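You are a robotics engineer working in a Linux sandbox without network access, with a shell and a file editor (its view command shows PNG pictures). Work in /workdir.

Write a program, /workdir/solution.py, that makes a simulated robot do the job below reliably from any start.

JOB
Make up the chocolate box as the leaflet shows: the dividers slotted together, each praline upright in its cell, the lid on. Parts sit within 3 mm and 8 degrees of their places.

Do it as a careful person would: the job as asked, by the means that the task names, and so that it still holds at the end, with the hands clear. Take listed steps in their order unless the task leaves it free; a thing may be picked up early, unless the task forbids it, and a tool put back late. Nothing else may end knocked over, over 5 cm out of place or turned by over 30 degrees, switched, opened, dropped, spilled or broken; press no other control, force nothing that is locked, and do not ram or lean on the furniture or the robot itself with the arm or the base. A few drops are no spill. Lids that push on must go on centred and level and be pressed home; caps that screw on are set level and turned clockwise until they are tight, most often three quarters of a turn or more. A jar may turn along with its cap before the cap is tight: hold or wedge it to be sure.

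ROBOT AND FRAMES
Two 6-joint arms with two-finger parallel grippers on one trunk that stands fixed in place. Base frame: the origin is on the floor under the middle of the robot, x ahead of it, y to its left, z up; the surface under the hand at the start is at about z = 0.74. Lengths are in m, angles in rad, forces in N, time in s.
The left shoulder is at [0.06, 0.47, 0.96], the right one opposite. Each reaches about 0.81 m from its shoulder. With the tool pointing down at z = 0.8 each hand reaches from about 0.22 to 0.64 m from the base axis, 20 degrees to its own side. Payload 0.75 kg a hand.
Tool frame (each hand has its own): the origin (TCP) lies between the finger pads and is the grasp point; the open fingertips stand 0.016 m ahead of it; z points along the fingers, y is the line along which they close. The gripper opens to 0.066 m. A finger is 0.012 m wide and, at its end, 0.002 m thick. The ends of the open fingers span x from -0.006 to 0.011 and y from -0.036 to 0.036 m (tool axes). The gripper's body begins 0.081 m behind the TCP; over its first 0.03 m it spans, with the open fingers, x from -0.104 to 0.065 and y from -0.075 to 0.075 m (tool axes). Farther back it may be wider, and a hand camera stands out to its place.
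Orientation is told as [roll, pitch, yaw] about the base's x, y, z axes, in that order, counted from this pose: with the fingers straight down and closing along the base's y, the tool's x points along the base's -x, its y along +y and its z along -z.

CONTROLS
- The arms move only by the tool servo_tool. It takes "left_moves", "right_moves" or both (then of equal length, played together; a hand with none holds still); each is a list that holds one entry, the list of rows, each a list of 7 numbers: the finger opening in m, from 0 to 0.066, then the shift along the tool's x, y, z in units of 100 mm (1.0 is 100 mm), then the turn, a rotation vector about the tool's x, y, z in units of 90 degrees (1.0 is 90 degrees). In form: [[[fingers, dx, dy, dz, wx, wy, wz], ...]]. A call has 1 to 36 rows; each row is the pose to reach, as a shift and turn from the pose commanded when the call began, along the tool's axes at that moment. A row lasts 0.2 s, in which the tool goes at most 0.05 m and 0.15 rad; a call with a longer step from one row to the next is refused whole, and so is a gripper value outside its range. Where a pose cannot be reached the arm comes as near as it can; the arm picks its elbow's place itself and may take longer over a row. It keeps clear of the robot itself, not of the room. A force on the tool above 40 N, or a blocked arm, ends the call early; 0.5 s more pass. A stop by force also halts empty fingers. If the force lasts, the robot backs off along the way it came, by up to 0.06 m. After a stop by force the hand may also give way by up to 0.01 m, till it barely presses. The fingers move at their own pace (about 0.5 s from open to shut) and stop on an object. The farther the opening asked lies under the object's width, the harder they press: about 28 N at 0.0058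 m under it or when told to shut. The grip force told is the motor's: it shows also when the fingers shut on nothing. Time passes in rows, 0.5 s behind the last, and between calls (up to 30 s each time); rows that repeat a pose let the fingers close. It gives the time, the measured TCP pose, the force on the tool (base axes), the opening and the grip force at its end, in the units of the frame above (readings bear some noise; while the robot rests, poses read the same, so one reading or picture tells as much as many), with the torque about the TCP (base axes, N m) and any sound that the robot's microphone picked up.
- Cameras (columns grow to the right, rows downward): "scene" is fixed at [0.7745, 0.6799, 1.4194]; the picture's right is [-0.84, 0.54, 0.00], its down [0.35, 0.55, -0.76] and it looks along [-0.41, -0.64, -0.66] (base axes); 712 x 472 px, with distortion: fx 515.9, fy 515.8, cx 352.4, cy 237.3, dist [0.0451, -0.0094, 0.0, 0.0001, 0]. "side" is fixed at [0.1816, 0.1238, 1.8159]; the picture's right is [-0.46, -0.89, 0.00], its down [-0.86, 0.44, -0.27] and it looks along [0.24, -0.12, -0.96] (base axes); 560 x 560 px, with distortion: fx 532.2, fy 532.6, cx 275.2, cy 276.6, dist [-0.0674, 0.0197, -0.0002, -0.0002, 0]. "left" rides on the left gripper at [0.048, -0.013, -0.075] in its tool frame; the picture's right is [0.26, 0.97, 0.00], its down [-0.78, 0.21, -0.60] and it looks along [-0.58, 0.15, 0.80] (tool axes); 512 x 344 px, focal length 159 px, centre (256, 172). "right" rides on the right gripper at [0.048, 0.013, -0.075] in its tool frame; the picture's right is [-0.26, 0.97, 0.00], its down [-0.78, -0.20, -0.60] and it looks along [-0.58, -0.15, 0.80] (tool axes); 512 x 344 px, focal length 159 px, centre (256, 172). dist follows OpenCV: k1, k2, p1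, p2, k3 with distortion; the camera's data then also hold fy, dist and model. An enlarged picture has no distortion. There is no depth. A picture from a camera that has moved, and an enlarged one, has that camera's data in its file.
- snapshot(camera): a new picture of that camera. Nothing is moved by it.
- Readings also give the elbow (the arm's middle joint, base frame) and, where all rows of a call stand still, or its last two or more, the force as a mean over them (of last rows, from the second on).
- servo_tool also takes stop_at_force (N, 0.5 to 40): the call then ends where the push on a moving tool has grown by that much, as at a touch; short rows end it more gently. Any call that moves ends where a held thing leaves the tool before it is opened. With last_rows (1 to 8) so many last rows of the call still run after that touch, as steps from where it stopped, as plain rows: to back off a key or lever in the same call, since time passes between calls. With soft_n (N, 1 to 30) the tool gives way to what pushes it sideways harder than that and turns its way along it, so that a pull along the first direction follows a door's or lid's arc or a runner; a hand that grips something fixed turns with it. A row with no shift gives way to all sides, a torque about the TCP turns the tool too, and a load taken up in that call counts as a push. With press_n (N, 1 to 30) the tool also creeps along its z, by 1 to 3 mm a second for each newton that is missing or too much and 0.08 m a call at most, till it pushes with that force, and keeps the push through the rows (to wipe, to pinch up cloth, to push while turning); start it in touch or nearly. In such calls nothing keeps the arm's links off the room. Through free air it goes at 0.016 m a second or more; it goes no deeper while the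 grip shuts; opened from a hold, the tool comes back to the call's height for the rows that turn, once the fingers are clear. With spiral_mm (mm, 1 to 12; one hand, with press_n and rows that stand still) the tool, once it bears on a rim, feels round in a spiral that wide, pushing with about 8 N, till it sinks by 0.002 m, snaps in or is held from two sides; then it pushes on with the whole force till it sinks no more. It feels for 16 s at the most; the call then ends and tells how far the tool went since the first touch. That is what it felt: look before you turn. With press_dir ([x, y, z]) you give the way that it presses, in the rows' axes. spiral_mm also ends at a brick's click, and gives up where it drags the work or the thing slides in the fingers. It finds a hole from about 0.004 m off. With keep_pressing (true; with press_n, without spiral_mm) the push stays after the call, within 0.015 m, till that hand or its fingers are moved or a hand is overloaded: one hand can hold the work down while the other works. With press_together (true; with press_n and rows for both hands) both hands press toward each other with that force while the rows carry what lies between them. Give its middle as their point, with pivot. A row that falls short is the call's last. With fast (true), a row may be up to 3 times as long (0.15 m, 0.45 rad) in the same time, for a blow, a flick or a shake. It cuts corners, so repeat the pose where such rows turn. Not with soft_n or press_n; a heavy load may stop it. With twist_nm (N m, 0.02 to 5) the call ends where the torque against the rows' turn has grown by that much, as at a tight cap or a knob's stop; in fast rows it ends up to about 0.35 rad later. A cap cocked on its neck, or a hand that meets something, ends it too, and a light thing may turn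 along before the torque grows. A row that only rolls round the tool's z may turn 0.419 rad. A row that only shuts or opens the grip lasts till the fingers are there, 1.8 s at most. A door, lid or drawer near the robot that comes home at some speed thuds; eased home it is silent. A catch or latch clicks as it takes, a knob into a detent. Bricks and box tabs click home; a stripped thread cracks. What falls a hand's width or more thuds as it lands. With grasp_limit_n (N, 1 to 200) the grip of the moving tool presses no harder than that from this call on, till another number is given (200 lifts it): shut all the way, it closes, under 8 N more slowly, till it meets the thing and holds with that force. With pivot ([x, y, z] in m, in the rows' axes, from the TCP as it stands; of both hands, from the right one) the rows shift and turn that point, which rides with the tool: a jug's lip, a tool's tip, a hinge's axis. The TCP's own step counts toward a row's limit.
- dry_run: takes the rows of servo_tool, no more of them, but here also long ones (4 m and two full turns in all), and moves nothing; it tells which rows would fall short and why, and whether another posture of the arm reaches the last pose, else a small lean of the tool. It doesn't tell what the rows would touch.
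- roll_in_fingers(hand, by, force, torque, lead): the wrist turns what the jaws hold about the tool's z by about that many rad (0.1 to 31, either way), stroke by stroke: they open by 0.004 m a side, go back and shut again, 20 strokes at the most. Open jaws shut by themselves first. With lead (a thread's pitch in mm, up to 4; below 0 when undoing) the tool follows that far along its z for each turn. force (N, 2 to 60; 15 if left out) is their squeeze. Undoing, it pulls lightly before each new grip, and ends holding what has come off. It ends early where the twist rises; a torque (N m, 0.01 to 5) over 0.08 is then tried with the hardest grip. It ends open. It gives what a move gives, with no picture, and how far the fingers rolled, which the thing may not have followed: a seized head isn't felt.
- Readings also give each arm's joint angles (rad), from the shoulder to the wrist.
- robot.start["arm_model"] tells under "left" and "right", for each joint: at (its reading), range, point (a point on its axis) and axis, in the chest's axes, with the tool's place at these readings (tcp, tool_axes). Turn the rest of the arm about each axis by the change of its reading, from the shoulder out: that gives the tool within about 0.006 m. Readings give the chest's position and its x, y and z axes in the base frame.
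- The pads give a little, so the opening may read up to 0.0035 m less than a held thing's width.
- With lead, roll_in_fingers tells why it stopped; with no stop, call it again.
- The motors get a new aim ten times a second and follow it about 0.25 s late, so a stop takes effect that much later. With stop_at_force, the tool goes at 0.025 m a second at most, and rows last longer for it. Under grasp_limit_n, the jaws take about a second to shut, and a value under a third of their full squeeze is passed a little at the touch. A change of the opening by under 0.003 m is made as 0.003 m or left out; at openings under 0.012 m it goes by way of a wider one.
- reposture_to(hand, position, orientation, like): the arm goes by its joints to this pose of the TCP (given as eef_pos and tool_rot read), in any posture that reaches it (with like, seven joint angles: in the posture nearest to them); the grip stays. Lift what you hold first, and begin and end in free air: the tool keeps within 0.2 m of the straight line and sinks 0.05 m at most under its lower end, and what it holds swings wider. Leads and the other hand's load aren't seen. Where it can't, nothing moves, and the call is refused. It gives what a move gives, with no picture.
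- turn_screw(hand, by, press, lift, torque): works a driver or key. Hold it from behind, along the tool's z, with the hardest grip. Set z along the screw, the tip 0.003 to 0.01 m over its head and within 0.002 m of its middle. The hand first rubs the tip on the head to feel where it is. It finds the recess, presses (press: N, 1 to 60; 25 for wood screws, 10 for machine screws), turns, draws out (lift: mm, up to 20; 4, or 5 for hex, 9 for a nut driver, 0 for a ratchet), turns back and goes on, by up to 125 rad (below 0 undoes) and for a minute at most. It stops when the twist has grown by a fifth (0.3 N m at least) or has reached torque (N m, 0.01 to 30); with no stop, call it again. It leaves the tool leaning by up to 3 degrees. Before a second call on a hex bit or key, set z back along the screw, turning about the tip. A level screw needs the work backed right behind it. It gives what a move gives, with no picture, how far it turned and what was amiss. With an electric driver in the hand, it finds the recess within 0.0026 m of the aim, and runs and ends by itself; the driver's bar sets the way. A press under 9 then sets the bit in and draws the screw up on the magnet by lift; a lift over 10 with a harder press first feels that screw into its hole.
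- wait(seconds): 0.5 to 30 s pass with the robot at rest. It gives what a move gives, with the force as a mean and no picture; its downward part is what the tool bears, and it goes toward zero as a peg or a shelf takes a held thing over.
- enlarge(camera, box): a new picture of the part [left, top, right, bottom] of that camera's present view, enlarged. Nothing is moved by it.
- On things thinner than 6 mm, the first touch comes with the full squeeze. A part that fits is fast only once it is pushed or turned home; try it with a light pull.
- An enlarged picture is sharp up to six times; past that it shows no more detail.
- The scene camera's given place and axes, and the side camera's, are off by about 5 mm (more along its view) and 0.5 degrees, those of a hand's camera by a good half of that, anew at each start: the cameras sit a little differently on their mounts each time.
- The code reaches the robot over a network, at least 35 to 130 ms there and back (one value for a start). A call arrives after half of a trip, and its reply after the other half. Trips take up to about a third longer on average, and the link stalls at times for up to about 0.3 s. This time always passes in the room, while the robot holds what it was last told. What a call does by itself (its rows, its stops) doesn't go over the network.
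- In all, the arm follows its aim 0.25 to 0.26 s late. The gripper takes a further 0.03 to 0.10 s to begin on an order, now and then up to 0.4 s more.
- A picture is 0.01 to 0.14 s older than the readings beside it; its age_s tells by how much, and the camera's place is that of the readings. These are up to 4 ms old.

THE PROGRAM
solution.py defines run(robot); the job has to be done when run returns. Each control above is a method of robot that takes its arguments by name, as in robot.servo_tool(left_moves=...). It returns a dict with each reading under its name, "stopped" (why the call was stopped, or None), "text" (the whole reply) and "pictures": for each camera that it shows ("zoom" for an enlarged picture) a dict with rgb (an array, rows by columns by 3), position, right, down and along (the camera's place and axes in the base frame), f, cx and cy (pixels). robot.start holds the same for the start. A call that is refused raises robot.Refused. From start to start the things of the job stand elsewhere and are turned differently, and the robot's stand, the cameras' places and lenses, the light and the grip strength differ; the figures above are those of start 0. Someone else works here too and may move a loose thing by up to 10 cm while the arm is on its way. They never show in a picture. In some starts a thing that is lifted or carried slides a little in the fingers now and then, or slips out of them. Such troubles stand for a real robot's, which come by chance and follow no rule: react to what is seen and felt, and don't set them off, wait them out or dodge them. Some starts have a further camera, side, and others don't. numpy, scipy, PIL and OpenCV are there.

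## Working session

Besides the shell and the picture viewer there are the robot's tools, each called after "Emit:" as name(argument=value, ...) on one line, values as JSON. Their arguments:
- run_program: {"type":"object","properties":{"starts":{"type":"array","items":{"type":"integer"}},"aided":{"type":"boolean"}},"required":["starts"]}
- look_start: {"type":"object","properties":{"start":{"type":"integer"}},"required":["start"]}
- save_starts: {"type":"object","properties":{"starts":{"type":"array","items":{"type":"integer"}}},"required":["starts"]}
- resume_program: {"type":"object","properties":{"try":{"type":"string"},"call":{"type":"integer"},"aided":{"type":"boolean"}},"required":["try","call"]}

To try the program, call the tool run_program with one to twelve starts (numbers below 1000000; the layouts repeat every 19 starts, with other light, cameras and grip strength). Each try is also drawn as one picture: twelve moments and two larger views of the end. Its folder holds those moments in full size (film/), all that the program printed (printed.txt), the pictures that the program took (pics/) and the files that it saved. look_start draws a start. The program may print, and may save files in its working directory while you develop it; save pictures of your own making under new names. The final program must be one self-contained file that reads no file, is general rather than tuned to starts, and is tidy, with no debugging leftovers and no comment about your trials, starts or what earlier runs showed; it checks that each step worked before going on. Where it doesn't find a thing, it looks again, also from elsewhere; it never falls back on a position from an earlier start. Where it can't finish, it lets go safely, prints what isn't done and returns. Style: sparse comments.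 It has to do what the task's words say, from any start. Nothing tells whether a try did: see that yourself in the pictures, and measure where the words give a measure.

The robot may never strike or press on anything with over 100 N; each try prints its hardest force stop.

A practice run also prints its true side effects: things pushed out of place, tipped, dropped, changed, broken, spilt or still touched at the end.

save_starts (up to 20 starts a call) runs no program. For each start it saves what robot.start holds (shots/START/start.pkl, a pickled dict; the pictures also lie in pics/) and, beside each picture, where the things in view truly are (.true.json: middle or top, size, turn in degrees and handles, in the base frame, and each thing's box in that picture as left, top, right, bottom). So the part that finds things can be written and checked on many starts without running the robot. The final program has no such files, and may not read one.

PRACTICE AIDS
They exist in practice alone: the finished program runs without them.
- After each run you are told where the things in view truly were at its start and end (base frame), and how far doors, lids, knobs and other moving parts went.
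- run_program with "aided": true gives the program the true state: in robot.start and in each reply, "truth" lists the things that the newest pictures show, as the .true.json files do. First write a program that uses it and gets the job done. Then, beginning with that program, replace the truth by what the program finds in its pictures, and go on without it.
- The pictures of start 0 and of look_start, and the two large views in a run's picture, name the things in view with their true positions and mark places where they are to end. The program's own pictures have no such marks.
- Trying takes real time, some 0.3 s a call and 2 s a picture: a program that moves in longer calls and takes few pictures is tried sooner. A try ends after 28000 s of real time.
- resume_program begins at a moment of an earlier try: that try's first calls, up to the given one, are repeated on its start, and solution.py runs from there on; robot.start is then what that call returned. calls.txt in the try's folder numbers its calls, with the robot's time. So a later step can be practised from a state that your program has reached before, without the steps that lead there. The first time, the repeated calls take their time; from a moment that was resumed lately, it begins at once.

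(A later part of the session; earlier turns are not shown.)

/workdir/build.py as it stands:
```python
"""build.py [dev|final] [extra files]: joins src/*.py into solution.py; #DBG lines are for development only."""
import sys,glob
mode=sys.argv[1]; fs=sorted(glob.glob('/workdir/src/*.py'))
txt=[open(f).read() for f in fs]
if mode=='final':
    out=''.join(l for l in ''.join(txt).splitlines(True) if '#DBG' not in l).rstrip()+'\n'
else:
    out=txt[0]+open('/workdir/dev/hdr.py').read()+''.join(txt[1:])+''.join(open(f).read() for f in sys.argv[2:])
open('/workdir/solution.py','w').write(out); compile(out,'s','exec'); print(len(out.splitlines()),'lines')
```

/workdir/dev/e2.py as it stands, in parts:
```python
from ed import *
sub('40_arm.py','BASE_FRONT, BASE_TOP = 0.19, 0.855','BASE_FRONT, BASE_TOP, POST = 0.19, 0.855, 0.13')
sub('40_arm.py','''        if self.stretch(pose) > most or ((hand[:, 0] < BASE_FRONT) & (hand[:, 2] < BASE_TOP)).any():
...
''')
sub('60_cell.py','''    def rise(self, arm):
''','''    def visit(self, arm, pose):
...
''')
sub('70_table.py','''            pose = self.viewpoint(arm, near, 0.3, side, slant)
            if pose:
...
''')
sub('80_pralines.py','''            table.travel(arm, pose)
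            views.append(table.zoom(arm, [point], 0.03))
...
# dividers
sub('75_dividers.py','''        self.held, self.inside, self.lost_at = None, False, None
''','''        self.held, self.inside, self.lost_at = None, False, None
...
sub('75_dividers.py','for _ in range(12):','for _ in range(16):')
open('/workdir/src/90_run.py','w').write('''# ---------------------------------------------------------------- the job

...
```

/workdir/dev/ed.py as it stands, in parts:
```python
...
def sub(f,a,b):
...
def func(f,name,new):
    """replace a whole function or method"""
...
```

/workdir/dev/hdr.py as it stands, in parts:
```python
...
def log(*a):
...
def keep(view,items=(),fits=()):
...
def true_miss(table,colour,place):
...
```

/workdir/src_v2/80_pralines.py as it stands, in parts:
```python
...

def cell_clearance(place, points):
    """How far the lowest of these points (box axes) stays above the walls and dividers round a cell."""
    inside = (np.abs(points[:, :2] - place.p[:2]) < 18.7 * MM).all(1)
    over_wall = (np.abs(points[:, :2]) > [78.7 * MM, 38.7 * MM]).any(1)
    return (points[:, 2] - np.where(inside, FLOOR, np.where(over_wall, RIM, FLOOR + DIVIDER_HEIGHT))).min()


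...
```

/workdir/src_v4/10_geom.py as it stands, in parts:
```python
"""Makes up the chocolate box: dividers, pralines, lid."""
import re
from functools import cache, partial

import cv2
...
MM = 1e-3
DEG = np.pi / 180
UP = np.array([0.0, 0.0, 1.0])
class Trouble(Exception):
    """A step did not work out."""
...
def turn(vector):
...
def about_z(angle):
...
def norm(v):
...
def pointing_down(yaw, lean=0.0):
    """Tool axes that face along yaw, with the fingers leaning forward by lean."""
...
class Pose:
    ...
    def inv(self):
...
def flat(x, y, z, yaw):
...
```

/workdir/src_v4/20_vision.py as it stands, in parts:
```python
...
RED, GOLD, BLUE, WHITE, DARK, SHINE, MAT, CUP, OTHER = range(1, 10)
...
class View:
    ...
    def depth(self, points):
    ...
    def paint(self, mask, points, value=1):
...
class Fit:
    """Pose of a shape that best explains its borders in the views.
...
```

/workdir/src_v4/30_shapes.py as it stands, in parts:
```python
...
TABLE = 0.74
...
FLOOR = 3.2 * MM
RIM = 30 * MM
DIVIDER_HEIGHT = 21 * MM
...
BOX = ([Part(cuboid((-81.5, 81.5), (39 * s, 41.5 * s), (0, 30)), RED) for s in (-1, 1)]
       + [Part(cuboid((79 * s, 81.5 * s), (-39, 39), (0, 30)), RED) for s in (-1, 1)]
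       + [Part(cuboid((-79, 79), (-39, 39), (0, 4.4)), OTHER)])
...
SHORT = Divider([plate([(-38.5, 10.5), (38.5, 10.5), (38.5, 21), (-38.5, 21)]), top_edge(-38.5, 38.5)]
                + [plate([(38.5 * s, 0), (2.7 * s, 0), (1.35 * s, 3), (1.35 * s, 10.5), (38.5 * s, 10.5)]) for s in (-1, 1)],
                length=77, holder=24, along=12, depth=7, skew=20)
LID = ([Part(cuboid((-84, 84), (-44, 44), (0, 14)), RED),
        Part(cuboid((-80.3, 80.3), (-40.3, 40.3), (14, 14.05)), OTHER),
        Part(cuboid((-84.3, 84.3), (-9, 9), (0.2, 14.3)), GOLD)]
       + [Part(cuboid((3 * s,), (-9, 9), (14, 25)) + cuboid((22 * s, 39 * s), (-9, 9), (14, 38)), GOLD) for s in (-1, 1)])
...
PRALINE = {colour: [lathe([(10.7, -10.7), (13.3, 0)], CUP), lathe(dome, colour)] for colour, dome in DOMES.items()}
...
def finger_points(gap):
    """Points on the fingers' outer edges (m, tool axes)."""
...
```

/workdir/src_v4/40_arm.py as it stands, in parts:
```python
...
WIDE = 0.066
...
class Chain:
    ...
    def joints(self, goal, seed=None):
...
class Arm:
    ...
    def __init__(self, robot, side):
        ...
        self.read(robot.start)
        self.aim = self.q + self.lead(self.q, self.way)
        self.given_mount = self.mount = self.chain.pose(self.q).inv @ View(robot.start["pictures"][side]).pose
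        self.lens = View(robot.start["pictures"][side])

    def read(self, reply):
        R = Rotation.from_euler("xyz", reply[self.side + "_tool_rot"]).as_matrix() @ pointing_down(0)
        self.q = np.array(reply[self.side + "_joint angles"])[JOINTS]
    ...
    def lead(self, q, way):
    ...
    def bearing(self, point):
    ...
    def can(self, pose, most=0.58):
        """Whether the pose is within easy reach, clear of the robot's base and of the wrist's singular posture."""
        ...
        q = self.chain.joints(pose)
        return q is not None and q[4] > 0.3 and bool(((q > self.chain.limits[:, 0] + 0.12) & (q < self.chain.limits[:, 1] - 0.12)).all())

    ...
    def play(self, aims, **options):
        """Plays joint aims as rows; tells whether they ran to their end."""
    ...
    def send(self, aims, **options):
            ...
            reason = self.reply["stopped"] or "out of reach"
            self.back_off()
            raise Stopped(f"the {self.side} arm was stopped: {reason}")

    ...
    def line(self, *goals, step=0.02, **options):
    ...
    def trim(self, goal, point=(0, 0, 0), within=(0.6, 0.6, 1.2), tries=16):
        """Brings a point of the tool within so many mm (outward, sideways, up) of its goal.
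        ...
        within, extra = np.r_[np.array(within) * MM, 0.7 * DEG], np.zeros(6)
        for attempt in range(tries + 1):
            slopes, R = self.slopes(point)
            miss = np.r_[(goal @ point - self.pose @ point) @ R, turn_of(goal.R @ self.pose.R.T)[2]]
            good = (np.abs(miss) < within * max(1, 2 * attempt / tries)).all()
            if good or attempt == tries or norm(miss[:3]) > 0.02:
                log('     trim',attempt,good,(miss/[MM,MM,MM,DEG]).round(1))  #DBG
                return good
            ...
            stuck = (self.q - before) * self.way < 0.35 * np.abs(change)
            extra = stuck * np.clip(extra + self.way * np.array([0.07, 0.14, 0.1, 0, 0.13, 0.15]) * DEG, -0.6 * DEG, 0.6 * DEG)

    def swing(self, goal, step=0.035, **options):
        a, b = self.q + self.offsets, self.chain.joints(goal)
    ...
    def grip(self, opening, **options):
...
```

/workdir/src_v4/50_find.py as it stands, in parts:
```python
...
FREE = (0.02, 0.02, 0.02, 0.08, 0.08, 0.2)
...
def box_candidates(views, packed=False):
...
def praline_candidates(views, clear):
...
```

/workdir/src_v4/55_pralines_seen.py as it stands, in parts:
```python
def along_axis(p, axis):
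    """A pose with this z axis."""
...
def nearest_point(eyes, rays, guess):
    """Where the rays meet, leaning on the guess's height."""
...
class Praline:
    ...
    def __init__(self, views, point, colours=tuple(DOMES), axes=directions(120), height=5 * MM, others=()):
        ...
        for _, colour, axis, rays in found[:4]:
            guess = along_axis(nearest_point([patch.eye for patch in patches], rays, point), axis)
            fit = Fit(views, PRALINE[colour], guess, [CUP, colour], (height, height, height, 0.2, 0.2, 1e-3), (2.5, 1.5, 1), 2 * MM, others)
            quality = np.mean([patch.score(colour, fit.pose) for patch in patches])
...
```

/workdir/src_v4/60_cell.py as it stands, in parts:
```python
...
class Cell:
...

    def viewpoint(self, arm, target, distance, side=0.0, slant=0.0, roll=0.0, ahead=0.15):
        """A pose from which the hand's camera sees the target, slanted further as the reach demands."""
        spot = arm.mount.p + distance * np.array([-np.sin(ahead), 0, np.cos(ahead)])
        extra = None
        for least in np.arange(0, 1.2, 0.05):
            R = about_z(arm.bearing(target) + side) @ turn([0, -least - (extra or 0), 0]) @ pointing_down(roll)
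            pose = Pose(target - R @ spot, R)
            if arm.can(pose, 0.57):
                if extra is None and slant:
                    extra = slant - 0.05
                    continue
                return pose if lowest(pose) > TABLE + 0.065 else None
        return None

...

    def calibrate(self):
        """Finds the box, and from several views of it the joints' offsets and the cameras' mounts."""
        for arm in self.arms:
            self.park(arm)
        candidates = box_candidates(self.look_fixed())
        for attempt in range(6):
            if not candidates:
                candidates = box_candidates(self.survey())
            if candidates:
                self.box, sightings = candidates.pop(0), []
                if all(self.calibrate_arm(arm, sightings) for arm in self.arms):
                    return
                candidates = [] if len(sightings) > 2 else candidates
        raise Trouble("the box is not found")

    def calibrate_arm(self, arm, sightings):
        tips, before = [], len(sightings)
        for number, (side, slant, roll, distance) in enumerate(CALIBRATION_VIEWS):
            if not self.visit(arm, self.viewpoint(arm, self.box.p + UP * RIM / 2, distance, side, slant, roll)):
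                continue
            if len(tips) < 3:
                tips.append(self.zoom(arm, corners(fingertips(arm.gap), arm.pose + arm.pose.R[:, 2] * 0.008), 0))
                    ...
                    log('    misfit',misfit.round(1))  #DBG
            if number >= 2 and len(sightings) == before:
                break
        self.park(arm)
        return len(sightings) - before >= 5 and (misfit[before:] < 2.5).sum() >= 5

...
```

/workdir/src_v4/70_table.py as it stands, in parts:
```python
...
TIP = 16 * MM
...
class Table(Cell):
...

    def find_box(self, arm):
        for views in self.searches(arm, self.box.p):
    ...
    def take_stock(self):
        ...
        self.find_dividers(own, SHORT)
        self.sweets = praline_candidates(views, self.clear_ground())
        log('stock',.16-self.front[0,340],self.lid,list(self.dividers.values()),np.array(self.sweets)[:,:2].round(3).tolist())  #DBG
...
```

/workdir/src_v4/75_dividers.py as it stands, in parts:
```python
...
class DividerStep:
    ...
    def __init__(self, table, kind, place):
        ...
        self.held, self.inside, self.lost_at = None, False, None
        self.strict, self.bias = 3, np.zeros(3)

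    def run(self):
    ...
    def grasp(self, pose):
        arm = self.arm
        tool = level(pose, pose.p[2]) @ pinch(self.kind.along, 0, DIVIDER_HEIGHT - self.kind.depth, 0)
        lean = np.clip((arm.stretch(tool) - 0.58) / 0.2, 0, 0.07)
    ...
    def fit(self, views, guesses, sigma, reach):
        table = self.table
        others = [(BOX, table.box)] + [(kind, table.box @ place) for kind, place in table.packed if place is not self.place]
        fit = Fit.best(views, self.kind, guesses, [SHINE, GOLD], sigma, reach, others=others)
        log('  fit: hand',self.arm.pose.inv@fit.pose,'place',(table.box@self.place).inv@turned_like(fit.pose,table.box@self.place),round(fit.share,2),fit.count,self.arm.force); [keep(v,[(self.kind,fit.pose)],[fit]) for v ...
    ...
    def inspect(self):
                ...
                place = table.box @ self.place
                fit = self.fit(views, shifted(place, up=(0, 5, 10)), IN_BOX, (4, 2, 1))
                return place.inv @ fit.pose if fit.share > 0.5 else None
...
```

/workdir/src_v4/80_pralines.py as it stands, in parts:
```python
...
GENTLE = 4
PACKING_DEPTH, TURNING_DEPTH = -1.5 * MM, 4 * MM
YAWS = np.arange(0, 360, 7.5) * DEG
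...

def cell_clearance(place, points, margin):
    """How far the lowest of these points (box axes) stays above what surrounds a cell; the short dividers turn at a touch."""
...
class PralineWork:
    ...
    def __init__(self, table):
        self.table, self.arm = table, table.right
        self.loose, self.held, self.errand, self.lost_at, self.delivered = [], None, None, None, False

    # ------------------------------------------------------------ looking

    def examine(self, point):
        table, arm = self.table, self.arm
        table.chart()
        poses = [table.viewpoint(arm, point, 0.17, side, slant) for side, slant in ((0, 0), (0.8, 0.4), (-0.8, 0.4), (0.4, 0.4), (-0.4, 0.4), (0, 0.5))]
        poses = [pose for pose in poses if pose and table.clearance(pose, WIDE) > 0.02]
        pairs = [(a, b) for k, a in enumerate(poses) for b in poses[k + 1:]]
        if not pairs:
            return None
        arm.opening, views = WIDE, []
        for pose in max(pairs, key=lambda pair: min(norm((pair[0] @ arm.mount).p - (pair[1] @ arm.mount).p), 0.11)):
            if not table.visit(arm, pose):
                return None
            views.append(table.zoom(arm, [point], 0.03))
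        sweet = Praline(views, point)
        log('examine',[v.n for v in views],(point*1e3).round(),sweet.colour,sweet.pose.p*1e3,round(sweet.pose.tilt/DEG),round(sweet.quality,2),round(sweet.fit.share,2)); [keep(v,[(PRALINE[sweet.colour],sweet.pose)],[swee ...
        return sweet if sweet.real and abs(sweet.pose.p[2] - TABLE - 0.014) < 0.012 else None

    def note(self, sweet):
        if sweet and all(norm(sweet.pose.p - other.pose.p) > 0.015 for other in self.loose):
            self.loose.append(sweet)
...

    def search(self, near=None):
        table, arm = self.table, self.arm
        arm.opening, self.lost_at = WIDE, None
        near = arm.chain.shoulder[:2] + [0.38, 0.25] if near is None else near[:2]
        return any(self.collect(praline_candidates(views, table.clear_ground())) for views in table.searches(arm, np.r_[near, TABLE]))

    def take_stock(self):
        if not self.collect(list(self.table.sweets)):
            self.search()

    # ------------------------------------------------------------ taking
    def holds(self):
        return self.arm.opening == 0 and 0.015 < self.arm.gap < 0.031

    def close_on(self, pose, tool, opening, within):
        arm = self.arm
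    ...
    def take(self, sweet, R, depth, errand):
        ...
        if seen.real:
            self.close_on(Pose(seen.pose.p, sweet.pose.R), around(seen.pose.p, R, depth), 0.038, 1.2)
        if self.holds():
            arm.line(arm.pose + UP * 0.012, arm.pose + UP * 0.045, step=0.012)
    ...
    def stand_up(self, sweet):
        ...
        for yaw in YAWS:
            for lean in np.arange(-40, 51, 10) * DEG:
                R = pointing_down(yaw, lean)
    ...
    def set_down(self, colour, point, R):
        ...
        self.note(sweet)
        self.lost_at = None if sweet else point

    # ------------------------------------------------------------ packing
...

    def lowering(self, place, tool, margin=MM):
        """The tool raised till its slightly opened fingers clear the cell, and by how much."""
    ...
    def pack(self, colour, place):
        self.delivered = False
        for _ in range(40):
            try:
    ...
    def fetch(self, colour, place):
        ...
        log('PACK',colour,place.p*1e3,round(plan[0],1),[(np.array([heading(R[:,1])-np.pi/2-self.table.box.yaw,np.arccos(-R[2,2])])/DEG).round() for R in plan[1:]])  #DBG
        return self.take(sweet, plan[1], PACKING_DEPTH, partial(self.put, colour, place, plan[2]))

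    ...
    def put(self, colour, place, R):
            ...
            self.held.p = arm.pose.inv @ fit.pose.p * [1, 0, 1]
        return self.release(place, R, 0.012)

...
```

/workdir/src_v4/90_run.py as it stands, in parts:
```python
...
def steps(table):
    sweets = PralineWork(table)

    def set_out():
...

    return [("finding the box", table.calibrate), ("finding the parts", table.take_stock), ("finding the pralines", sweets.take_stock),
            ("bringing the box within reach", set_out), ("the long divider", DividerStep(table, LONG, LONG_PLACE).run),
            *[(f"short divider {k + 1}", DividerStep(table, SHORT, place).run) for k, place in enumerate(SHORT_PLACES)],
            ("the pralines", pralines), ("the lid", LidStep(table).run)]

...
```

```bash
cd /workdir/dev; cat ed.py; cat > p5.py <<'E'
from ed import *
# --- arm: anchor
sub('40_arm.py','''        self.aim = self.q + self.lead(self.q, self.way)
        self.given_mount = self.mount = self.chain.pose(self.q).inv @ View(robot.start["pictures"][side]).pose
        self.lens = View(robot.start["pictures"][side])
''','''        self.lens = View(robot.start["pictures"][side])
        self.given_mount = self.mount = self.chain.pose(self.q).inv @ self.lens.pose
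        self.anchor()
''')
func('40_arm.py','back_off','''    def anchor(self):
        """Rows count from a command that cannot be read; this sets it outright."""
        self.aim = self.q + self.lead(self.q, self.way)
        pose = self.chain.pose(self.aim)
        angles = Rotation.from_matrix(pose.R @ pointing_down(0)).as_euler("xyz")
        before=self.q  #DBG
        with suppress(self.robot.Refused):
            self.read(self.robot.reposture_to(hand=self.side, position=pose.p.tolist(), orientation=angles.tolist(),
                                              like=list(self.reply[self.side + "_joint angles"])))
        log('anchor',self.side,((self.q-before)/DEG).round(1),(self.learned/DEG).round(1).tolist(),self.reply['stopped'])  #DBG

    def back_off(self):
        start = self.aim = self.q
        end = self.chain.joints(self.chain.pose(start) + UP * 0.04, start)
        self.play([start + (end - start) * k / 6 for k in range(1, 7)] if end is not None else [start])
        self.way = np.sign(self.q - start) * (np.abs(self.q - start) > 0.3 * DEG)
        self.anchor()
''')
sub('10_geom.py','import re\n','import re\nfrom contextlib import suppress\n')
sub('40_arm.py','q[4] > 0.3','q[4] > 0.15')
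sub('40_arm.py','* DEG, -0.6 * DEG, 0.6 * DEG)\n\n    def swing','* DEG, -DEG, DEG)\n\n    def swing')
sub('40_arm.py','''        for attempt in range(tries + 1):
            slopes, R''','''        trail=[]  #DBG
        for attempt in range(tries + 1):
            slopes, R''')
sub('40_arm.py','''            good = (np.abs''','''            trail.append(miss[:3]*1e3)  #DBG
            good = (np.abs''')
sub('40_arm.py',"(miss/[MM,MM,MM,DEG]).round(1))","(miss/[MM,MM,MM,DEG]).round(1),np.min(trail,0).round(1),np.max(trail,0).round(1))")
# --- viewpoints
func('60_cell.py','viewpoint','''    def viewpoint(self, arm, target, distance, side=0.0, slant=0.0, roll=0.0, ahead=0.15):
        """A pose from which the hand's camera sees the target; more slanted and farther off as the reach demands."""
        for far in distance * np.array([1, 1.25, 1.55, 1.9]):
            spot, poses = arm.mount.p + far * np.array([-np.sin(ahead), 0, np.cos(ahead)]), []
            for lean in np.arange(0, 1.2, 0.05):
                R = about_z(arm.bearing(target) + side) @ turn([0, -lean, 0]) @ pointing_down(roll)
                pose = Pose(target - R @ spot, R)
                if len(poses) * 0.05 <= slant and lowest(pose) > TABLE + 0.065 and arm.can(pose, 0.57):
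                    poses.append(pose)
            if poses:
                return poses[-1]
        return None
''')
sub('60_cell.py','''                if all(self.calibrate_arm(arm, sightings) for arm in self.arms):
                    return
''','''                rounds = (self.left, 8, 5), (self.right, 8, 5), (self.left, 2, 1)
                if all(self.calibrate_arm(arm, sightings, views) >= needed for arm, views, needed in rounds):
                    return
''')
sub('60_cell.py','''    def calibrate_arm(self, arm, sightings):
        tips, before = [], len(sightings)
        for number, (side, slant, roll, distance) in enumerate(CALIBRATION_VIEWS):
''','''    def calibrate_arm(self, arm, sightings, count):
        """Adds sightings of the box; tells how many of them agree with the rest."""
        tips, before, misfit = [], len(sightings), np.zeros(0)
        for number, (side, slant, roll, distance) in enumerate(CALIBRATION_VIEWS[:count]):
''')
sub('60_cell.py','if len(tips) < 3:','if count > 2 and len(tips) < 3:')
sub('60_cell.py','return len(sightings) - before >= 5 and (misfit[before:] < 2.5).sum() >= 5','return (misfit[before:] < 2.5).sum()')
E
python3 p5.py; cd ..; python3 build.py dev; grep -h "misfit" runs/022_*/log.txt | awk 'NF>15' | cut -c1-120 | awk 'NR%2==0' | head -14
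```

```text
import re
def sub(f,a,b):
    f='/workdir/src/'+f; s=open(f).read(); assert s.count(a)==1,(f,a,s.count(a)); open(f,'w').write(s.replace(a,b))
def func(f,name,new):
    """replace a whole function or method"""
    f='/workdir/src/'+f; L=open(f).read().split('\n')
    i=[k for k,l in enumerate(L) if re.match(r'\s*def '+name+r'\(',l) and len(l)-len(l.lstrip())<=4]; assert len(i)==1,(name,i); i=i[0]
    ind=len(L[i])-len(L[i].lstrip()); j=i+1
    while j<len(L) and (not L[j].strip() or len(L[j])-len(L[j].lstrip())>ind): j+=1
    while not L[j-1].strip(): j-=1
    if new is None: L[i:j+(1 if ind else 2)]=[]
    else: L[i:j]=new.strip('\n').split('\n')
    open(f,'w').write('\n'.join(L))
2050 lines
    misfit [0.3 0.5 0.3 0.5 1.2 1.  0.7 1.1 0.6 1.3 0.3 0.4 0.2 0.6 0.4 0.3]
    misfit [0.5 0.2 0.3 0.2 0.2 0.7 0.4 0.9 0.6 1.2 2.  0.6 1.6 0.8 0.8]
    misfit [0.4 0.5 0.6 0.3 0.3 0.4 0.2 0.7 1.4 2.9 1.3 1.7 1.2 2. ]
    misfit [0.3 0.2 1.4 0.6 0.2 0.9 0.3 0.5 0.8 0.9 1.3 0.4 1.8 1.  2.2]
    misfit [0.3 0.2 0.7 0.6 0.5 0.6 0.4 0.6 1.  1.5 0.6 0.8 1.8 2.5 2. ]
    misfit [1.4 0.6 0.9 1.3 0.9 0.8 1.  0.4 0.4 0.5 0.5 0.4 0.7 0.6 0.7]
```

```bash
cd /workdir; python3 - <<'E'
import glob,re
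num=lambda s:[float(x) for x in re.findall(r'-?\d+\.?\d*',s)]
for f in sorted(glob.glob('/workdir/runs/02[0-2]_*/log.txt')):
    M=[num(l) for l in open(f) if 'misfit' in l]
    if M: print(f.split('/')[-2],len(M),max(max(m) for m in M),end='; ')
E
echo; grep "^cal\|misfit" runs/022_start53/log.txt | cut -c1-140 | head -24
```

```text
020_start19 16 1.3; 020_start41 15 2.0; 020_start43 15 2.4; 020_start45 14 2.9; 020_start48 15 2.1; 020_start50 15 2.5; 022_start19 16 1.3; 022_start41 15 2.0; 022_start43 15 2.5; 022_start45 14 2.9; 022_start46 15 1.5; 022_start47 15 2.2; 022_start48 15 2.0; 022_start50 15 2.6; 022_start51 15 3.0; 022_start52 15 1.4; 022_start53 60 0.7; 022_start56 15 1.5; 
cal left 0 3 (<[481.8 141.9 736.7] [ -0.4  -0.6 128. ]>, 0.98)
    misfit [0.]
cal left 1 6 (<[473.9 144.9 740.1] [  0.2  -0.2 128. ]>, 1.0)
    misfit [0.5 0.5]
cal left 2 9 (<[472.2 145.5 738.3] [ -1.1  -1.7 125.5]>, 0.87)
    misfit [0.4 0.6 0.5]
cal left 3 11 (<[472.3 145.3 739.2] [ -0.2  -0.1 126. ]>, 0.97)
    misfit [0.4 0.5 0.3 0.4]
cal left 4 13 (<[472.1 145.  739.6] [ -0.3   0.3 125.9]>, 1.0)
    misfit [0.4 0.5 0.3 0.2 0.3]
cal left 5 15 (<[472.4 144.7 738.9] [ -0.5   0.6 126.1]>, 0.98)
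    misfit [0.4 0.5 0.4 0.2 0.3 0.4]
cal left 6 17 (<[472.3 145.1 739.7] [  0.5  -0.2 126.2]>, 0.99)
    misfit [0.4 0.3 0.4 0.3 0.3 0.5 0.5]
cal left 7 19 (<[472.1 145.2 739.3] [ -0.2  -0.1 126.1]>, 1.0)
    misfit [0.4 0.3 0.4 0.3 0.3 0.6 0.5 0.3]
cal right 0 22 (<[483.2 141.3 728.1] [ -1.7   0.5 130. ]>, 0.98)
    misfit [0.4 0.3 0.3 0.3 0.3 0.6 0.5 0.3 0. ]
cal right 1 25 (<[473.4 152.9 740.4] [  0.5  -0.5 127.2]>, 1.0)
    misfit [0.4 0.3 0.4 0.3 0.3 0.6 0.5 0.4 0.5 0.3]
cal right 2 28 (<[435.6 136.6 747.8] [  0.2   1.7 124.5]>, 0.33)
cal right 3 29 (<[453.6 128.5 740.5] [  3.1   3.8 125.8]>, 0.31)
cal right 4 30 (<[431.6 147.2 747.4] [  4.1   3.7 127. ]>, 0.4)
cal right 5 31 (<[424.5 150.8 745.8] [ -5.3   7.4 114. ]>, 0.41)
```

```bash
cd /workdir/dev; cat > p6.py <<'E'
from ed import *
sub('60_cell.py','len(poses) * 0.05 <= slant and','len(poses) <= round(slant / 0.05) and')
func('60_cell.py','calibrate','''    def calibrate(self):
        """Finds the box, and from several views of it the joints' offsets and the cameras' mounts."""
        for arm in self.arms:
            self.park(arm)
        candidates = box_candidates(self.look_fixed())
        for _ in range(7):
            for arm in self.arms:
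                arm.offsets, arm.mount = np.zeros(6), arm.given_mount
            candidates = candidates or box_candidates(self.survey())
            if candidates:
                self.box, sightings = candidates.pop(0), []
                # The last round shows that the box has not been moved meanwhile.
                rounds = (self.left, 8, 5), (self.right, 8, 5), (self.left, 2, 1)
                if all(self.calibrate_arm(arm, sightings, views) >= needed for arm, views, needed in rounds):
                    return
                candidates = box_candidates(self.look_fixed()) if len(sightings) > 2 else candidates
        raise Trouble("the box is not found")
''')
sub('60_cell.py','''            if number >= 2 and len(sightings) == before:
                break
        self.park(arm)
        return (misfit[before:] < 2.5).sum()''','''            if number >= 2 and len(sightings) == before or (misfit > 8).any():
                break
        self.park(arm)
        return 0 if (misfit > 8).any() else (misfit[before:] < 3).sum()''')
# --- table
func('70_table.py','find_box','''    def box_in(self, views):
        for guess in [self.box] + box_candidates(views, bool(self.packed)):
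            fit = Fit(views, BOX, turned_like(guess, self.box), [RED], FREE, (8, 4, 2), 4 * MM, self.contents(guess))
            if fit.share > 0.55 and not (self.lid and norm(fit.pose.p - self.lid.p) < 0.06):
                return level(fit.pose, fit.pose.p[2])
        return None

    def find_box(self, arm):
        for views in self.searches(arm, self.box.p):
            guess = self.box_in(views)
            if guess:
                self.box = guess
                self.visit(arm, self.viewpoint(arm, guess.p + UP * RIM / 2, 0.22))
                fit = self.close_up(arm, BOX, guess, [RED], FREE, others=self.contents(guess))
                if fit.share > 0.6:
                    self.box = fit.pose
                    return
        raise Trouble("the box is not found")

    def sweets_in(self, views):
        for view in views:
            for shape, pose in ((BOX, self.box), (LID, self.lid)):
                if pose and view.depth(corners(shape, pose)).min() > 0:
                    view.paint(view.hidden, corners(shape, pose))
        return praline_candidates(views, self.clear_ground())
''')
sub('70_table.py','self.sweets = praline_candidates(views, self.clear_ground())','self.sweets = self.sweets_in(views)')
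# --- pralines
sub('55_pralines_seen.py','(height, height, height, 0.2, 0.2, 1e-3)','(5 * MM, 5 * MM, height, 0.2, 0.2, 1e-3)')
sub('55_pralines_seen.py','''            guess = along_axis(nearest_point([patch.eye for patch in patches], rays, point), axis)
''','''            guess = along_axis(nearest_point([patch.eye for patch in patches], rays, point), axis)
''')
E
python3 p6.py; cd ..; python3 build.py dev
```

```text
2065 lines
```

```bash
cd /workdir/dev; cat ../truth.py; python3 - <<'E'
from dbg import *
for i in range(19):
    T=truth(i); T=T if isinstance(T,list) else list(T.values())
    P=np.array([t['centre'] for t in T if 'praline' in t['name']]); d=np.linalg.norm(P[:,:2]-[.06,-.47],axis=1); k=d.argmax()
    o=lambda s,sh:max([np.linalg.norm(np.array(t['centre'][:2])-sh) for t in T if s in t['name']] or [0])
    print(i,len(P),'max',d.max().round(3),P[k].round(3),'min',d.min().round(2),'| left: long',round(o('long',[.06,.47]),2),'short',round(o('short',[.06,.47]),2),'lid',round(o('lid',[.06,.47]),2),'box',[np.round(t['centre'][:2],2).tolist() for t in T if t['name']=='chocolate box'])
print([t['name'] for t in T])
E
```

```text
import json,glob
def truth(i):
    out=[]
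    for f in sorted(glob.glob(f'/workdir/shots/{i}/pics/*.true.json')):
        for t in json.load(open(f))['things']:
            if not any(o['name']==t['name'] and o['centre']==t['centre'] for o in out): out.append(t)
    return out
0 8 max 0.58 [ 0.58 -0.22  0.76] min 0.3 | left: long 0.53 short 0.47 lid 0.32 box [[0.46, 0.02]]
1 8 max 0.556 [ 0.55 -0.21  0.76] min 0.37 | left: long 0.6 short 0.55 lid 0.37 box [[0.52, 0.04]]
2 8 max 0.56 [ 0.59 -0.28  0.76] min 0.29 | left: long 0.52 short 0.47 lid 0.34 box [[0.46, 0.04]]
3 8 max 0.604 [ 0.47 -0.02  0.75] min 0.31 | left: long 0.52 short 0.47 lid 0.31 box [[0.52, 0.12]]
4 8 max 0.616 [ 0.59 -0.17  0.76] min 0.4 | left: long 0.49 short 0.42 lid 0.3 box [[0.5, 0.15]]
5 8 max 0.693 [ 0.6  -0.03  0.75] min 0.28 | left: long 0.53 short 0.48 lid 0.32 box [[0.49, 0.1]]
6 8 max 0.677 [ 0.66 -0.15  0.75] min 0.34 | left: long 0.56 short 0.5 lid 0.35 box [[0.5, 0.14]]
7 8 max 0.722 [ 0.62 -0.02  0.75] min 0.42 | left: long 0.51 short 0.45 lid 0.26 box [[0.5, 0.16]]
8 8 max 0.701 [ 0.6  -0.02  0.75] min 0.36 | left: long 0.5 short 0.45 lid 0.33 box [[0.51, 0.1]]
9 8 max 0.552 [ 0.58 -0.28  0.76] min 0.4 | left: long 0.53 short 0.47 lid 0.31 box [[0.5, 0.1]]
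10 8 max 0.588 [ 0.57 -0.18  0.76] min 0.27 | left: long 0.52 short 0.47 lid 0.3 box [[0.5, 0.03]]
11 8 max 0.692 [0.56 0.01 0.75] min 0.32 | left: long 0.46 short 0.41 lid 0.25 box [[0.43, 0.14]]
12 8 max 0.635 [ 0.61 -0.15  0.75] min 0.38 | left: long 0.52 short 0.46 lid 0.3 box [[0.46, 0.14]]
13 8 max 0.654 [ 0.6  -0.11  0.75] min 0.35 | left: long 0.52 short 0.46 lid 0.32 box [[0.48, 0.15]]
14 8 max 0.577 [ 0.58 -0.22  0.76] min 0.29 | left: long 0.56 short 0.52 lid 0.37 box [[0.51, 0.0]]
15 8 max 0.648 [ 0.57 -0.07  0.76] min 0.42 | left: long 0.51 short 0.44 lid 0.29 box [[0.48, 0.15]]
16 8 max 0.566 [ 0.5  -0.11  0.76] min 0.39 | left: long 0.52 short 0.45 lid 0.32 box [[0.52, 0.09]]
17 8 max 0.547 [ 0.52 -0.18  0.76] min 0.34 | left: long 0.5 short 0.45 lid 0.32 box [[0.47, 0.04]]
18 8 max 0.647 [ 0.53 -0.03  0.76] min 0.34 | left: long 0.5 short 0.43 lid 0.3 box [[0.49, 0.16]]
['chocolate box', 'long divider', 'short divider', 'short divider', 'short divider', 'red praline', 'gold praline', 'blue praline', 'white praline', 'blue praline', 'white praline', 'gold praline', 'red praline', 'chocolate box lid', 'chocolate box parts board', 'chocolate box parts board']
```

```bash
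cd /workdir/dev; cat > p7.py <<'E'
from ed import *
sub('55_pralines_seen.py','(5 * MM, 5 * MM, height, 0.2, 0.2, 1e-3)','(height, height, height, 0.2, 0.2, 1e-3)')
sub('10_geom.py','from functools import cache, partial\n','from copy import copy\nfrom functools import cache, partial\nfrom itertools import combinations\n')
func('70_table.py','sweets_in','''    def sweets_in(self, views):
        views = [copy(view) for view in views]
        for view in views:
            view.hidden = view.hidden.copy()
            for shape, pose in ((BOX, self.box), (LID, self.lid)):
                if pose and view.depth(corners(shape, pose)).min() > 0:
                    view.paint(view.hidden, corners(shape, pose))
        return praline_candidates(views, self.clear_ground())
''')
F='80_pralines.py'
sub(F,'PACKING_DEPTH, TURNING_DEPTH = -1.5 * MM, 4 * MM','PACKING_DEPTH, TURNING_DEPTH = -1 * MM, 4 * MM')
sub(F,'''None, None, None, False

''','''None, None, None, False
        self.lifts = 0

''')
func(F,'examine','''    def examine(self, point):
        table, arm = self.table, self.arm
        table.chart()
        poses = [table.viewpoint(arm, point, 0.17, side, slant) for side, slant in ((0, 0), (0.8, 0.4), (-0.8, 0.4), (0.4, 0.4), (-0.4, 0.4), (0, 0.5))]
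        poses = [pose for pose in poses if pose and table.clearance(pose, WIDE) > 0.02]

        def worth(pair):
            a, b = ((pose @ arm.mount).p - point for pose in pair)
            return min(norm(a / norm(a) - b / norm(b)), 0.6) - 1.5 * (norm(a) + norm(b))

        arm.opening = WIDE
        views = [table.zoom(arm, [point], 0.03) for pose in max(combinations(poses, 2), key=worth, default=poses) if table.visit(arm, pose)]
        if not views:
            log('no view of',point*1e3)  #DBG
            return None
        sweet = Praline(views, point)
        log('examine',[v.n for v in views],(point*1e3).round(),sweet.colour,sweet.pose.p*1e3,round(sweet.pose.tilt/DEG),round(sweet.quality,2),round(sweet.fit.share,2)); [keep(v,[(PRALINE[sweet.colour],sweet.pose)],[sweet.fit]) for v in views]  #DBG
        return sweet if sweet.real and abs(sweet.pose.p[2] - TABLE - 0.014) < 0.012 else None
''')
func(F,'collect','''    def collect(self, points, tried):
        """Examines these places until all pralines are known; tells whether they are."""
        missing = 8 - sum(shape in PRALINE.values() for shape, _ in self.table.packed)
        for point in points:
            known = [(sweet.pose.p, 0.018) for sweet in self.loose] + [(other, 0.01) for other in tried]
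            if len(self.loose) < missing and all(norm((point - other)[:2]) > near for other, near in known):
                tried.append(point)
                self.note(self.examine(point))
        return len(self.loose) >= missing
''')
func(F,'search','''    def search(self, near=None):
        table, arm, tried = self.table, self.arm, []
        arm.opening, self.lost_at = WIDE, None
        near = arm.chain.shoulder[:2] + [0.38, 0.25] if near is None else near[:2]
        for views in table.searches(arm, np.r_[near, TABLE]):
            table.box = table.box_in(views) or table.box
            if self.collect(table.sweets_in(views), tried):
                return True
        return False
''')
sub(F,'self.collect(list(self.table.sweets))','self.collect(list(self.table.sweets), [])')
func(F,'close_on','''    def close_on(self, pose, tool):
        arm = self.arm
        arm.opening = 0.038
        arm.line(tool + UP * 0.02, tool + UP * 0.012, step=0.008)
        arm.line(tool, step=0.006)
        arm.trim(tool, PAD, (1.2, 1.2, 0.9), 12)
        self.held = Pose(arm.pose.inv @ pose.p * [1, 0, 1], arm.pose.R.T @ pose.R)
        arm.grip(0, grasp_limit_n=GENTLE)
        log('  gripped',round(arm.gap*1e3,1),self.held.p*1e3,arm.reply[arm.side+'_grip_force'])  #DBG
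        if not self.holds():
            arm.grip(0.038)
            arm.line(arm.pose + UP * 0.03)
''')
sub(F,'''            self.close_on(Pose(seen.pose.p, sweet.pose.R), around(seen.pose.p, R, depth), 0.038, 1.2)
''','''            ray = seen.pose.p - view.pose.p
            centre = seen.pose.p + ray * 0.75 * (centre - seen.pose.p)[2] / ray[2]
            self.close_on(Pose(centre, sweet.pose.R), around(centre, R, depth))
''')
sub(F,'return self.arm.opening == 0 and 0.015 < self.arm.gap < 0.031','return self.arm.opening == 0 and 0.018 < self.arm.gap < 0.031')
sub(F,'for lean in np.arange(-40, 51, 10) * DEG:','for lean in np.r_[-40:30:10, 30:56:5] * DEG:')
func(F,'lowering','''    def lowering(self, place, tool):
        """The tool raised till its slightly opened fingers clear the cell, and by how much; leaning, it wanders more."""
        spare = 0.5 * MM + 4 * MM * norm(tool.R[:2, 2])
        rise = max(0, spare - cell_clearance(place, (self.table.box.inv @ tool) @ finger_points(0.0285)))
        return tool + UP * rise, rise
''')
func(F,'cell_clearance','''def cell_clearance(place, points):
    """How far the lowest of these points (box axes) stays above what surrounds a cell; the short dividers turn at a touch."""
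    inside = (np.abs(points[:, :2] - place.p[:2]) < np.array([16.5, 18]) * MM).all(1)
    over_wall = (np.abs(points[:, :2]) > np.array([78, 38]) * MM).any(1)
    return (points[:, 2] - np.where(over_wall, RIM, np.where(inside, FLOOR, FLOOR + DIVIDER_HEIGHT))).min()
''')
sub(F,'''        self.delivered = False
        for _ in range(40):''','''        self.delivered, self.lifts = False, 0
        for _ in range(40):''')
sub(F,'''        return self.take(sweet, plan[1], PACKING_DEPTH, partial(self.put, colour, place, plan[2]))''','''        self.lifts += 1
        return self.take(sweet, plan[1], PACKING_DEPTH + min(self.lifts - 1, 3) * MM, partial(self.put, colour, place, plan[2]))''')
sub(F,'return self.release(place, R, 0.012)','return self.release(place, R)')
func(F,'release','''    def release(self, place, R):
        table, arm = self.table, self.arm
        at = self.held.p - [0.4 * MM, 0, 0]
        tool, fall = self.lowering(place, Pose(table.box @ place.p + UP * 1.5 * MM - R @ at, R))
        self.delivered = True
        for attempt in range(3):
            if attempt:
                arm.line(arm.pose + UP * 0.03, step=0.008)
                arm.anchor()
            goal = tool + UP * (0.5 + attempt) * MM
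            arm.line(goal + UP * 0.012, step=0.008)
            arm.trim(goal + UP * 0.012, at, (1, 1, 2), 6)
            arm.line(goal, step=0.004)
            if arm.trim(goal, at, (0.6, 0.6, 1), 12):
                break
        log('  release',round(fall*1e3+1.5,1),(table.box.inv@(arm.pose@at)-place.p)*1e3,arm.force)  #DBG
        arm.grip(arm.gap + 0.0032)
        log('  opened',round(arm.gap*1e3,1),(table.box.inv@(arm.pose@at)-place.p)*1e3)  #DBG
        arm.line(arm.pose + UP * 0.02, step=0.007)
        arm.opening = WIDE
        arm.line(arm.pose + UP * 0.03)
''')
F='75_dividers.py'
sub(F,'''        self.strict, self.bias = 3, np.zeros(3)
''','''        self.strict, self.bias, self.along, self.depth = 3, np.zeros(3), kind.along, kind.depth
''')
sub(F,'pinch(self.kind.along, 0, DIVIDER_HEIGHT - self.kind.depth, 0)','pinch(self.along, 0, DIVIDER_HEIGHT - self.depth, 0)')
sub(F,'''[(kind, table.box @ place) for kind, place in table.packed if place is not self.place]''','''[(kind, table.box @ place) for kind, place in table.packed
                                       if kind is not self.kind or norm(place.p - self.place.p) > MM]''')
sub(F,'''fit = self.fit(views, shifted(place, up=(0, 5, 10)), IN_BOX, (4, 2, 1))''','''turned = [place @ flat(0, 0, 0, angle * DEG) for angle in (-13, -6, 6, 13) if self.kind is SHORT]
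                fit = self.fit(views, shifted(place, up=(0, 5, 10)) + turned, IN_BOX, (4, 2, 1))''')
s=open('/workdir/src/'+F).read().rstrip('\n')+'''

    def straighten(self):
        """Squares a short divider again that has turned during packing; there is little room between the pralines."""
        arm, self.along, self.depth = self.arm, 10 * MM, 4.5 * MM
        for _ in range(3):
            miss = self.inspect()
            log(' SQUARE',miss,true_miss(self.table,0,self.place))  #DBG
            if miss is None or abs(miss.yaw) < 4 * DEG:
                return
            goal = self.grasp(self.handy(self.table.box @ self.place))
            arm.opening = 0.0122
            self.table.travel(arm, goal + UP * 0.03)
            for pose in (goal + UP * 0.009, goal):
                arm.line(pose, step=0.005)
                arm.trim(pose, (0, 0, TIP), (0.8, 0.6, 1), 10)
            arm.grip(0, grasp_limit_n=200)
            log('  squared',arm.gap,goal.inv@arm.pose)  #DBG
            arm.grip(0.0122)
            arm.line(arm.pose + UP * 0.016, arm.pose + UP * 0.046, step=0.008)


'''
open('/workdir/src/'+F,'w').write(s)
F='90_run.py'
sub(F,'''    return [("finding the box"''','''    def squaring():
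        table.station()
        for short in shorts:
            short.straighten()

    return [("finding the box"''')
sub(F,'''    sweets = PralineWork(table)
''','''    sweets, shorts = PralineWork(table), [DividerStep(table, SHORT, place) for place in SHORT_PLACES]
''')
sub(F,'''DividerStep(table, SHORT, place).run) for k, place in enumerate(SHORT_PLACES)],''','''short.run) for k, short in enumerate(shorts)],''')
sub(F,'''("the pralines", pralines), ''','''("the pralines", pralines), ("checking the dividers", squaring), ''')
E
python3 p7.py; cd ..; python3 build.py dev; cat dev/x6.py
```

```text
2111 lines
def tr(r):
    return [(t['name'][-8:],t['centre'],t['yaw'],t['tilt']) for t in r.get('truth',[]) if t['name'] in('chocolate box','chocolate box lid')]
def run(robot):
    import traceback
    c=Table(robot)
    try:
        c.tag='cal'; c.calibrate()
        c.tag='survey'; c.take_stock()
        c.spot=c.work_spot()
        c.tag='box'; c.bring_box(c.left); c.park(c.left); c.station()
        c.tag='lid'; s=LidStep(c); arm=c.left
        assert s.fetch()
        for k in range(4):
            assert s.put_on()
            if k==3:
                base=arm.pose
                for d in(4,8,12):
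                    arm.line(base+UP*-d*MM,step=.003); log('press',d,base.inv@arm.pose,arm.force,arm.reply['text'][-100:],tr(robot.snapshot(camera='scene')))
                arm.line(base,step=.003)
            else:
                arm.line(arm.pose+UP*.02,arm.pose+UP*.06,step=.005); log('lifted',arm.force,tr(robot.snapshot(camera='scene')))
        arm.grip(0.034); log('open',tr(robot.snapshot(camera='scene'))); arm.line(arm.pose+UP*.04,step=.01); arm.opening=WIDE
        c.tag='end'; c.park(arm)
        v=c.zoom(c.right,np.vstack([corners(BOX,c.box),corners(LID,c.box@LID_PLACE)]),.02)
        fl=Fit([v],LID,c.box@LID_PLACE,[RED],RESTING,(10,6,3,2,1),others=[(BOX,c.box)])
        fb=Fit([v],BOX,level(fl.pose,TABLE),[RED],LEVEL,(4,2,1),others=[(LID,fl.pose)])
        keep(v,[(BOX,fb.pose),(LID,fl.pose)],[fb,fl]); log('final',v.n,fl.pose,fl.share,fb.pose.inv@fl.pose,fb.share,tr(robot.snapshot(camera='scene')))
    except Exception: log(traceback.format_exc()); print(traceback.format_exc()[-200:])
    finally: dump(c)
```

```bash
cd /workdir/dev; cat > p8.py <<'E'
from ed import *
F='80_pralines.py'
sub(F,'def lowering(self, place, tool):','def lowering(self, place, tool, gap=0.025):')
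sub(F,'finger_points(0.0285)','finger_points(max(gap, 0.025) + 0.0035)')
sub(F,'- R @ at, R))\n        self.delivered','- R @ at, R), arm.gap)\n        self.delivered')
sub(F,'''        self.lifts += 1
        return self.take(sweet, plan[1], PACKING_DEPTH + min(self.lifts - 1, 3) * MM,''','''        return self.take(sweet, plan[1], PACKING_DEPTH + min(self.grips, 3) * MM,''')
sub(F,'''        self.lifts = 0
''','''        self.grips = 0
''')
sub(F,'self.delivered, self.lifts = False, 0','self.delivered, self.grips = False, 0')
sub(F,'''        arm.grip(0, grasp_limit_n=GENTLE)
''','''        arm.grip(0, grasp_limit_n=GENTLE)
        self.grips += 1
''')
sub(F,'''        self.lost_at = None if sweet else point
''','''        self.lost_at, self.grips = None if sweet else point, 0
''')
E
python3 p8.py; cat > x8.py <<'E'

def run(robot):
    T=Table(robot); rng=np.random.default_rng(1)
    for a in T.arms: T.park(a)
    for a in T.arms:
        for rep in range(4):
            p=np.array([0.31,0.04,0.835])+np.r_[rng.uniform(-.03,.04),rng.uniform(-.05,.05),0] if rep%2 else np.array([.45,.3*a.outward,.83])
            g=pinch(*p,a.bearing(p)+rng.uniform(-1,1),.2)
            if not a.can(g,.595): continue
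            a.opening=.024
            T.travel(a,g+UP*.03); log('miss',(a.pose.p-g.p-UP*.03)*1e3); t=a.reply['t']; a.anchor(); log('  took',a.reply['t']-t,a.gap,[l for l in a.reply['text'].split('\n') if not l.startswith(('left_','right_','chest','t:'))])
            a.line(g,step=.004); log('miss',(a.pose.p-g.p)*1e3); a.trim(g)
        T.park(a)
    c=T.right; g=around(np.array([.622,-.024,.80]),pointing_down(c.bearing(np.array([.622,-.024,.8])),45*DEG),.004)
    log('can',c.can(g,.59),c.chain.joints(g)); T.travel(c,g); c.trim(g,PAD); c.line(g+UP*-.02); c.trim(g+UP*-.02,PAD); c.line(g+UP*.04); log(c.pose,g); T.park(c)
E
cd ..; python3 build.py dev dev/x8.py
```

```text
2126 lines
```

Emit:
run_program(starts=[52], aided=true)

```text
start 52: the program ran to its end; ended at 96 s after 63 calls; force stops 0; side effects: none; picture: runs/023_start52/film.png
truly, at the start (base frame, m): chocolate box middle [0.506, 0.0, 0.755], turned 168.0 degrees; long divider middle [0.562, 0.222, 0.756], turned -90.0 degrees; short divider middle [0.491, 0.301, 0.756], turned -90.0 degrees; short divider middle [0.492, 0.181, 0.756], turned -90.0 degrees; short divider middle [0.427, 0.171, 0.756], turned -90.0 degrees; red praline middle [0.3, -0.305, 0.754], turned 68.0 degrees; gold praline middle [0.547, -0.299, 0.756], turned 96.0 degrees; blue praline middle [0.496, -0.467, 0.757], turned -166.0 degrees; white praline middle [0.578, -0.218, 0.756], turned 145.0 degrees; blue praline middle [0.448, -0.289, 0.757], turned -24.0 degrees; white praline middle [0.461, -0.398, 0.756], turned 42.0 degrees; gold praline middle [0.301, -0.25, 0.753], turned -170.0 degrees; red praline middle [0.337, -0.193, 0.756], turned 91.0 degrees; chocolate box lid middle [0.411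, 0.367, 0.765], turned 84.0 degrees; chocolate box parts board middle [0.447, 0.241, 0.746], turned -90.0 degrees; chocolate box parts board middle [0.459, -0.333, 0.743], turned -91.0 degrees
truly, at the end (base frame, m): chocolate box middle [0.506, 0.0, 0.755], turned 168.0 degrees; long divider middle [0.562, 0.222, 0.756], turned -90.0 degrees; short divider middle [0.491, 0.301, 0.756], turned -90.0 degrees; short divider middle [0.492, 0.181, 0.756], turned -90.0 degrees; short divider middle [0.427, 0.171, 0.756], turned -90.0 degrees; red praline middle [0.3, -0.305, 0.754], turned 68.0 degrees; gold praline middle [0.547, -0.299, 0.756], turned 96.0 degrees; blue praline middle [0.496, -0.467, 0.757], turned -166.0 degrees; white praline middle [0.578, -0.218, 0.756], turned 145.0 degrees; blue praline middle [0.448, -0.289, 0.757], turned -24.0 degrees; white praline middle [0.461, -0.398, 0.756], turned 42.0 degrees; gold praline middle [0.301, -0.25, 0.753], turned -170.0 degrees; red praline middle [0.337, -0.193, 0.756], turned 91.0 degrees; chocolate box lid middle [0.411, 0.367, 0.765], turned 84.0 degrees; chocolate box parts board middle [0.459, -0.333, 0.743], turned -91.0 degrees; chocolate box parts board middle [0.447, 0.241, 0.746], turned -90.0 degrees
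```

```bash
cd /workdir; cut -c1-200 runs/023_start52/log.txt
```

```text
anchor left [-0.  -0.   0.1 -0.  -0.  -0. ] [[0.0, 0.0, 0.0, 0.0, 0.0, 0.0], [0.0, 0.0, 0.0, 0.0, 0.0, 0.0]] None
anchor right [ 0.   0.  -0.1 -0.   0.2  0. ] [[0.0, 0.0, 0.0, 0.0, 0.0, 0.0], [0.0, 0.0, 0.0, 0.0, 0.0, 0.0]] None
miss [-2.16  1.3  -3.88]
anchor left [-0.   0.2 -0.2 -0.  -0.1  0.1] [[-0.0, -0.1, -0.2, 0.1, 0.1, -0.1], [-0.0, -0.1, 0.1, 0.0, 0.0, -0.1]] None
  took 0.8 0.024 []
miss [-0.06 -0.9   0.42]
     trim 3 True [-0.2 -0.3 -0.3  0.5] [-0.3 -0.3 -0.4] [-0.2  0.8 -0.1]
miss [-1.88 -2.6  -0.48]
anchor left [-0.1  0.1 -0.2 -0.2  0.1  0.3] [[-0.0, -0.1, 0.0, 0.1, -0.1, 0.1], [-0.1, -0.2, 0.2, -0.0, -0.1, -0.1]] None
  took 0.8 0.024 []
miss [-0.18 -0.1   1.72]
     trim 3 True [ 0.2  0.1  0.1 -0. ] [ 0.   0.1 -1.7] [0.2 0.2 0.1]
miss [ 2.64  0.45 -1.88]
anchor left [ 0.1 -0.1  0.2  0.  -0.1 -0. ] [[0.0, -0.2, 0.0, 0.1, -0.1, 0.1], [-0.1, -0.2, 0.4, -0.1, -0.1, 0.0]] None
  took 0.8 0.024 []
miss [-0.16  1.95 -1.18]
     trim 3 True [ 0.1 -0.2  0.1 -0.1] [ 0.1 -1.7  0.1] [ 1.1 -0.2  1.2]
miss [ 2.35 -0.82  0.32]
anchor left [ 0.   0.  -0.1 -0.   0.   0. ] [[0.0, -0.2, 0.2, 0.1, -0.0, 0.1], [-0.0, -0.3, 0.3, -0.0, -0.1, 0.1]] None
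  took 0.8 0.024 []
miss [0.35 1.98 0.22]
     trim 1 True [ 0.1 -0.5  0.2 -0.6] [ 0.1 -1.4 -0.2] [ 1.5 -0.5  0.2]
miss [ 0.17 -0.15 -2.68]
anchor right [ 0.   0.1 -0.1  0.  -0.1  0. ] [[-0.0, 0.1, -0.0, 0.0, 0.1, 0.0], [0.0, -0.1, -0.1, -0.1, 0.0, 0.0]] None
  took 0.8 0.024 []
miss [1.17 0.95 1.42]
     trim 3 True [ 0.5 -0.5 -0.1 -0.1] [-1.5 -0.6 -1.4] [ 0.9 -0.   0.1]
miss [ 0.16 -2.83  1.22]
anchor right [ 0.   0.  -0.1  0.  -0.1  0. ] [[-0.0, 0.1, -0.2, 0.0, 0.0, 0.2], [0.1, 0.1, -0.0, -0.1, -0.0, 0.1]] None
  took 0.8 0.024 []
miss [-0.14 -1.63 -0.48]
     trim 2 True [-0.1  0.5  0.4 -0.1] [-0.1  0.5  0.4] [1.6 0.7 2.1]
miss [ 0.47  1.02 -1.28]
anchor right [-0.  -0.   0.1 -0.  -0.  -0. ] [[-0.1, 0.0, -0.2, 0.1, 0.3, 0.2], [0.1, 0.2, -0.1, -0.1, -0.0, -0.0]] None
  took 0.8 0.024 []
miss [ 1.17  0.62 -1.18]
     trim 2 True [-0.5  0.4  0.8  0.1] [-1.3 -0.1  0.8] [0.  0.7 1.2]
miss [-1.88  0.6  -0.58]
anchor right [-0.   0.1 -0.1  0.   0.  -0. ] [[-0.1, 0.0, -0.1, 0.1, 0.1, 0.1], [-0.0, -0.0, 0.0, -0.1, -0.1, -0.1]] None
  took 0.8 0.024 []
miss [-0.38  0.2   0.22]
     trim 0 True [ 0.  -0.4 -0.2 -0.1] [ 0.  -0.4 -0.2] [ 0.  -0.4 -0.2]
can True [ 0.67  1.05  0.89  0.    0.42 -0.  ]
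     trim 6 True [ 0.  -0.   0.8  0.1] [-1.9 -0.  -2.4] [0.1 1.  1.6]
     trim 5 True [0.  0.1 0.9 0.3] [-0.9 -0.8 -3.8] [0.2 0.3 1.9]
<[616.  -26.8 847.5] [-44.8 128.9  18.6]> <[616.7 -28.2 810.3] [-44.9 128.8  18.6]>
```

```bash
cd /workdir; python3 build.py dev
```

```text
2111 lines
```

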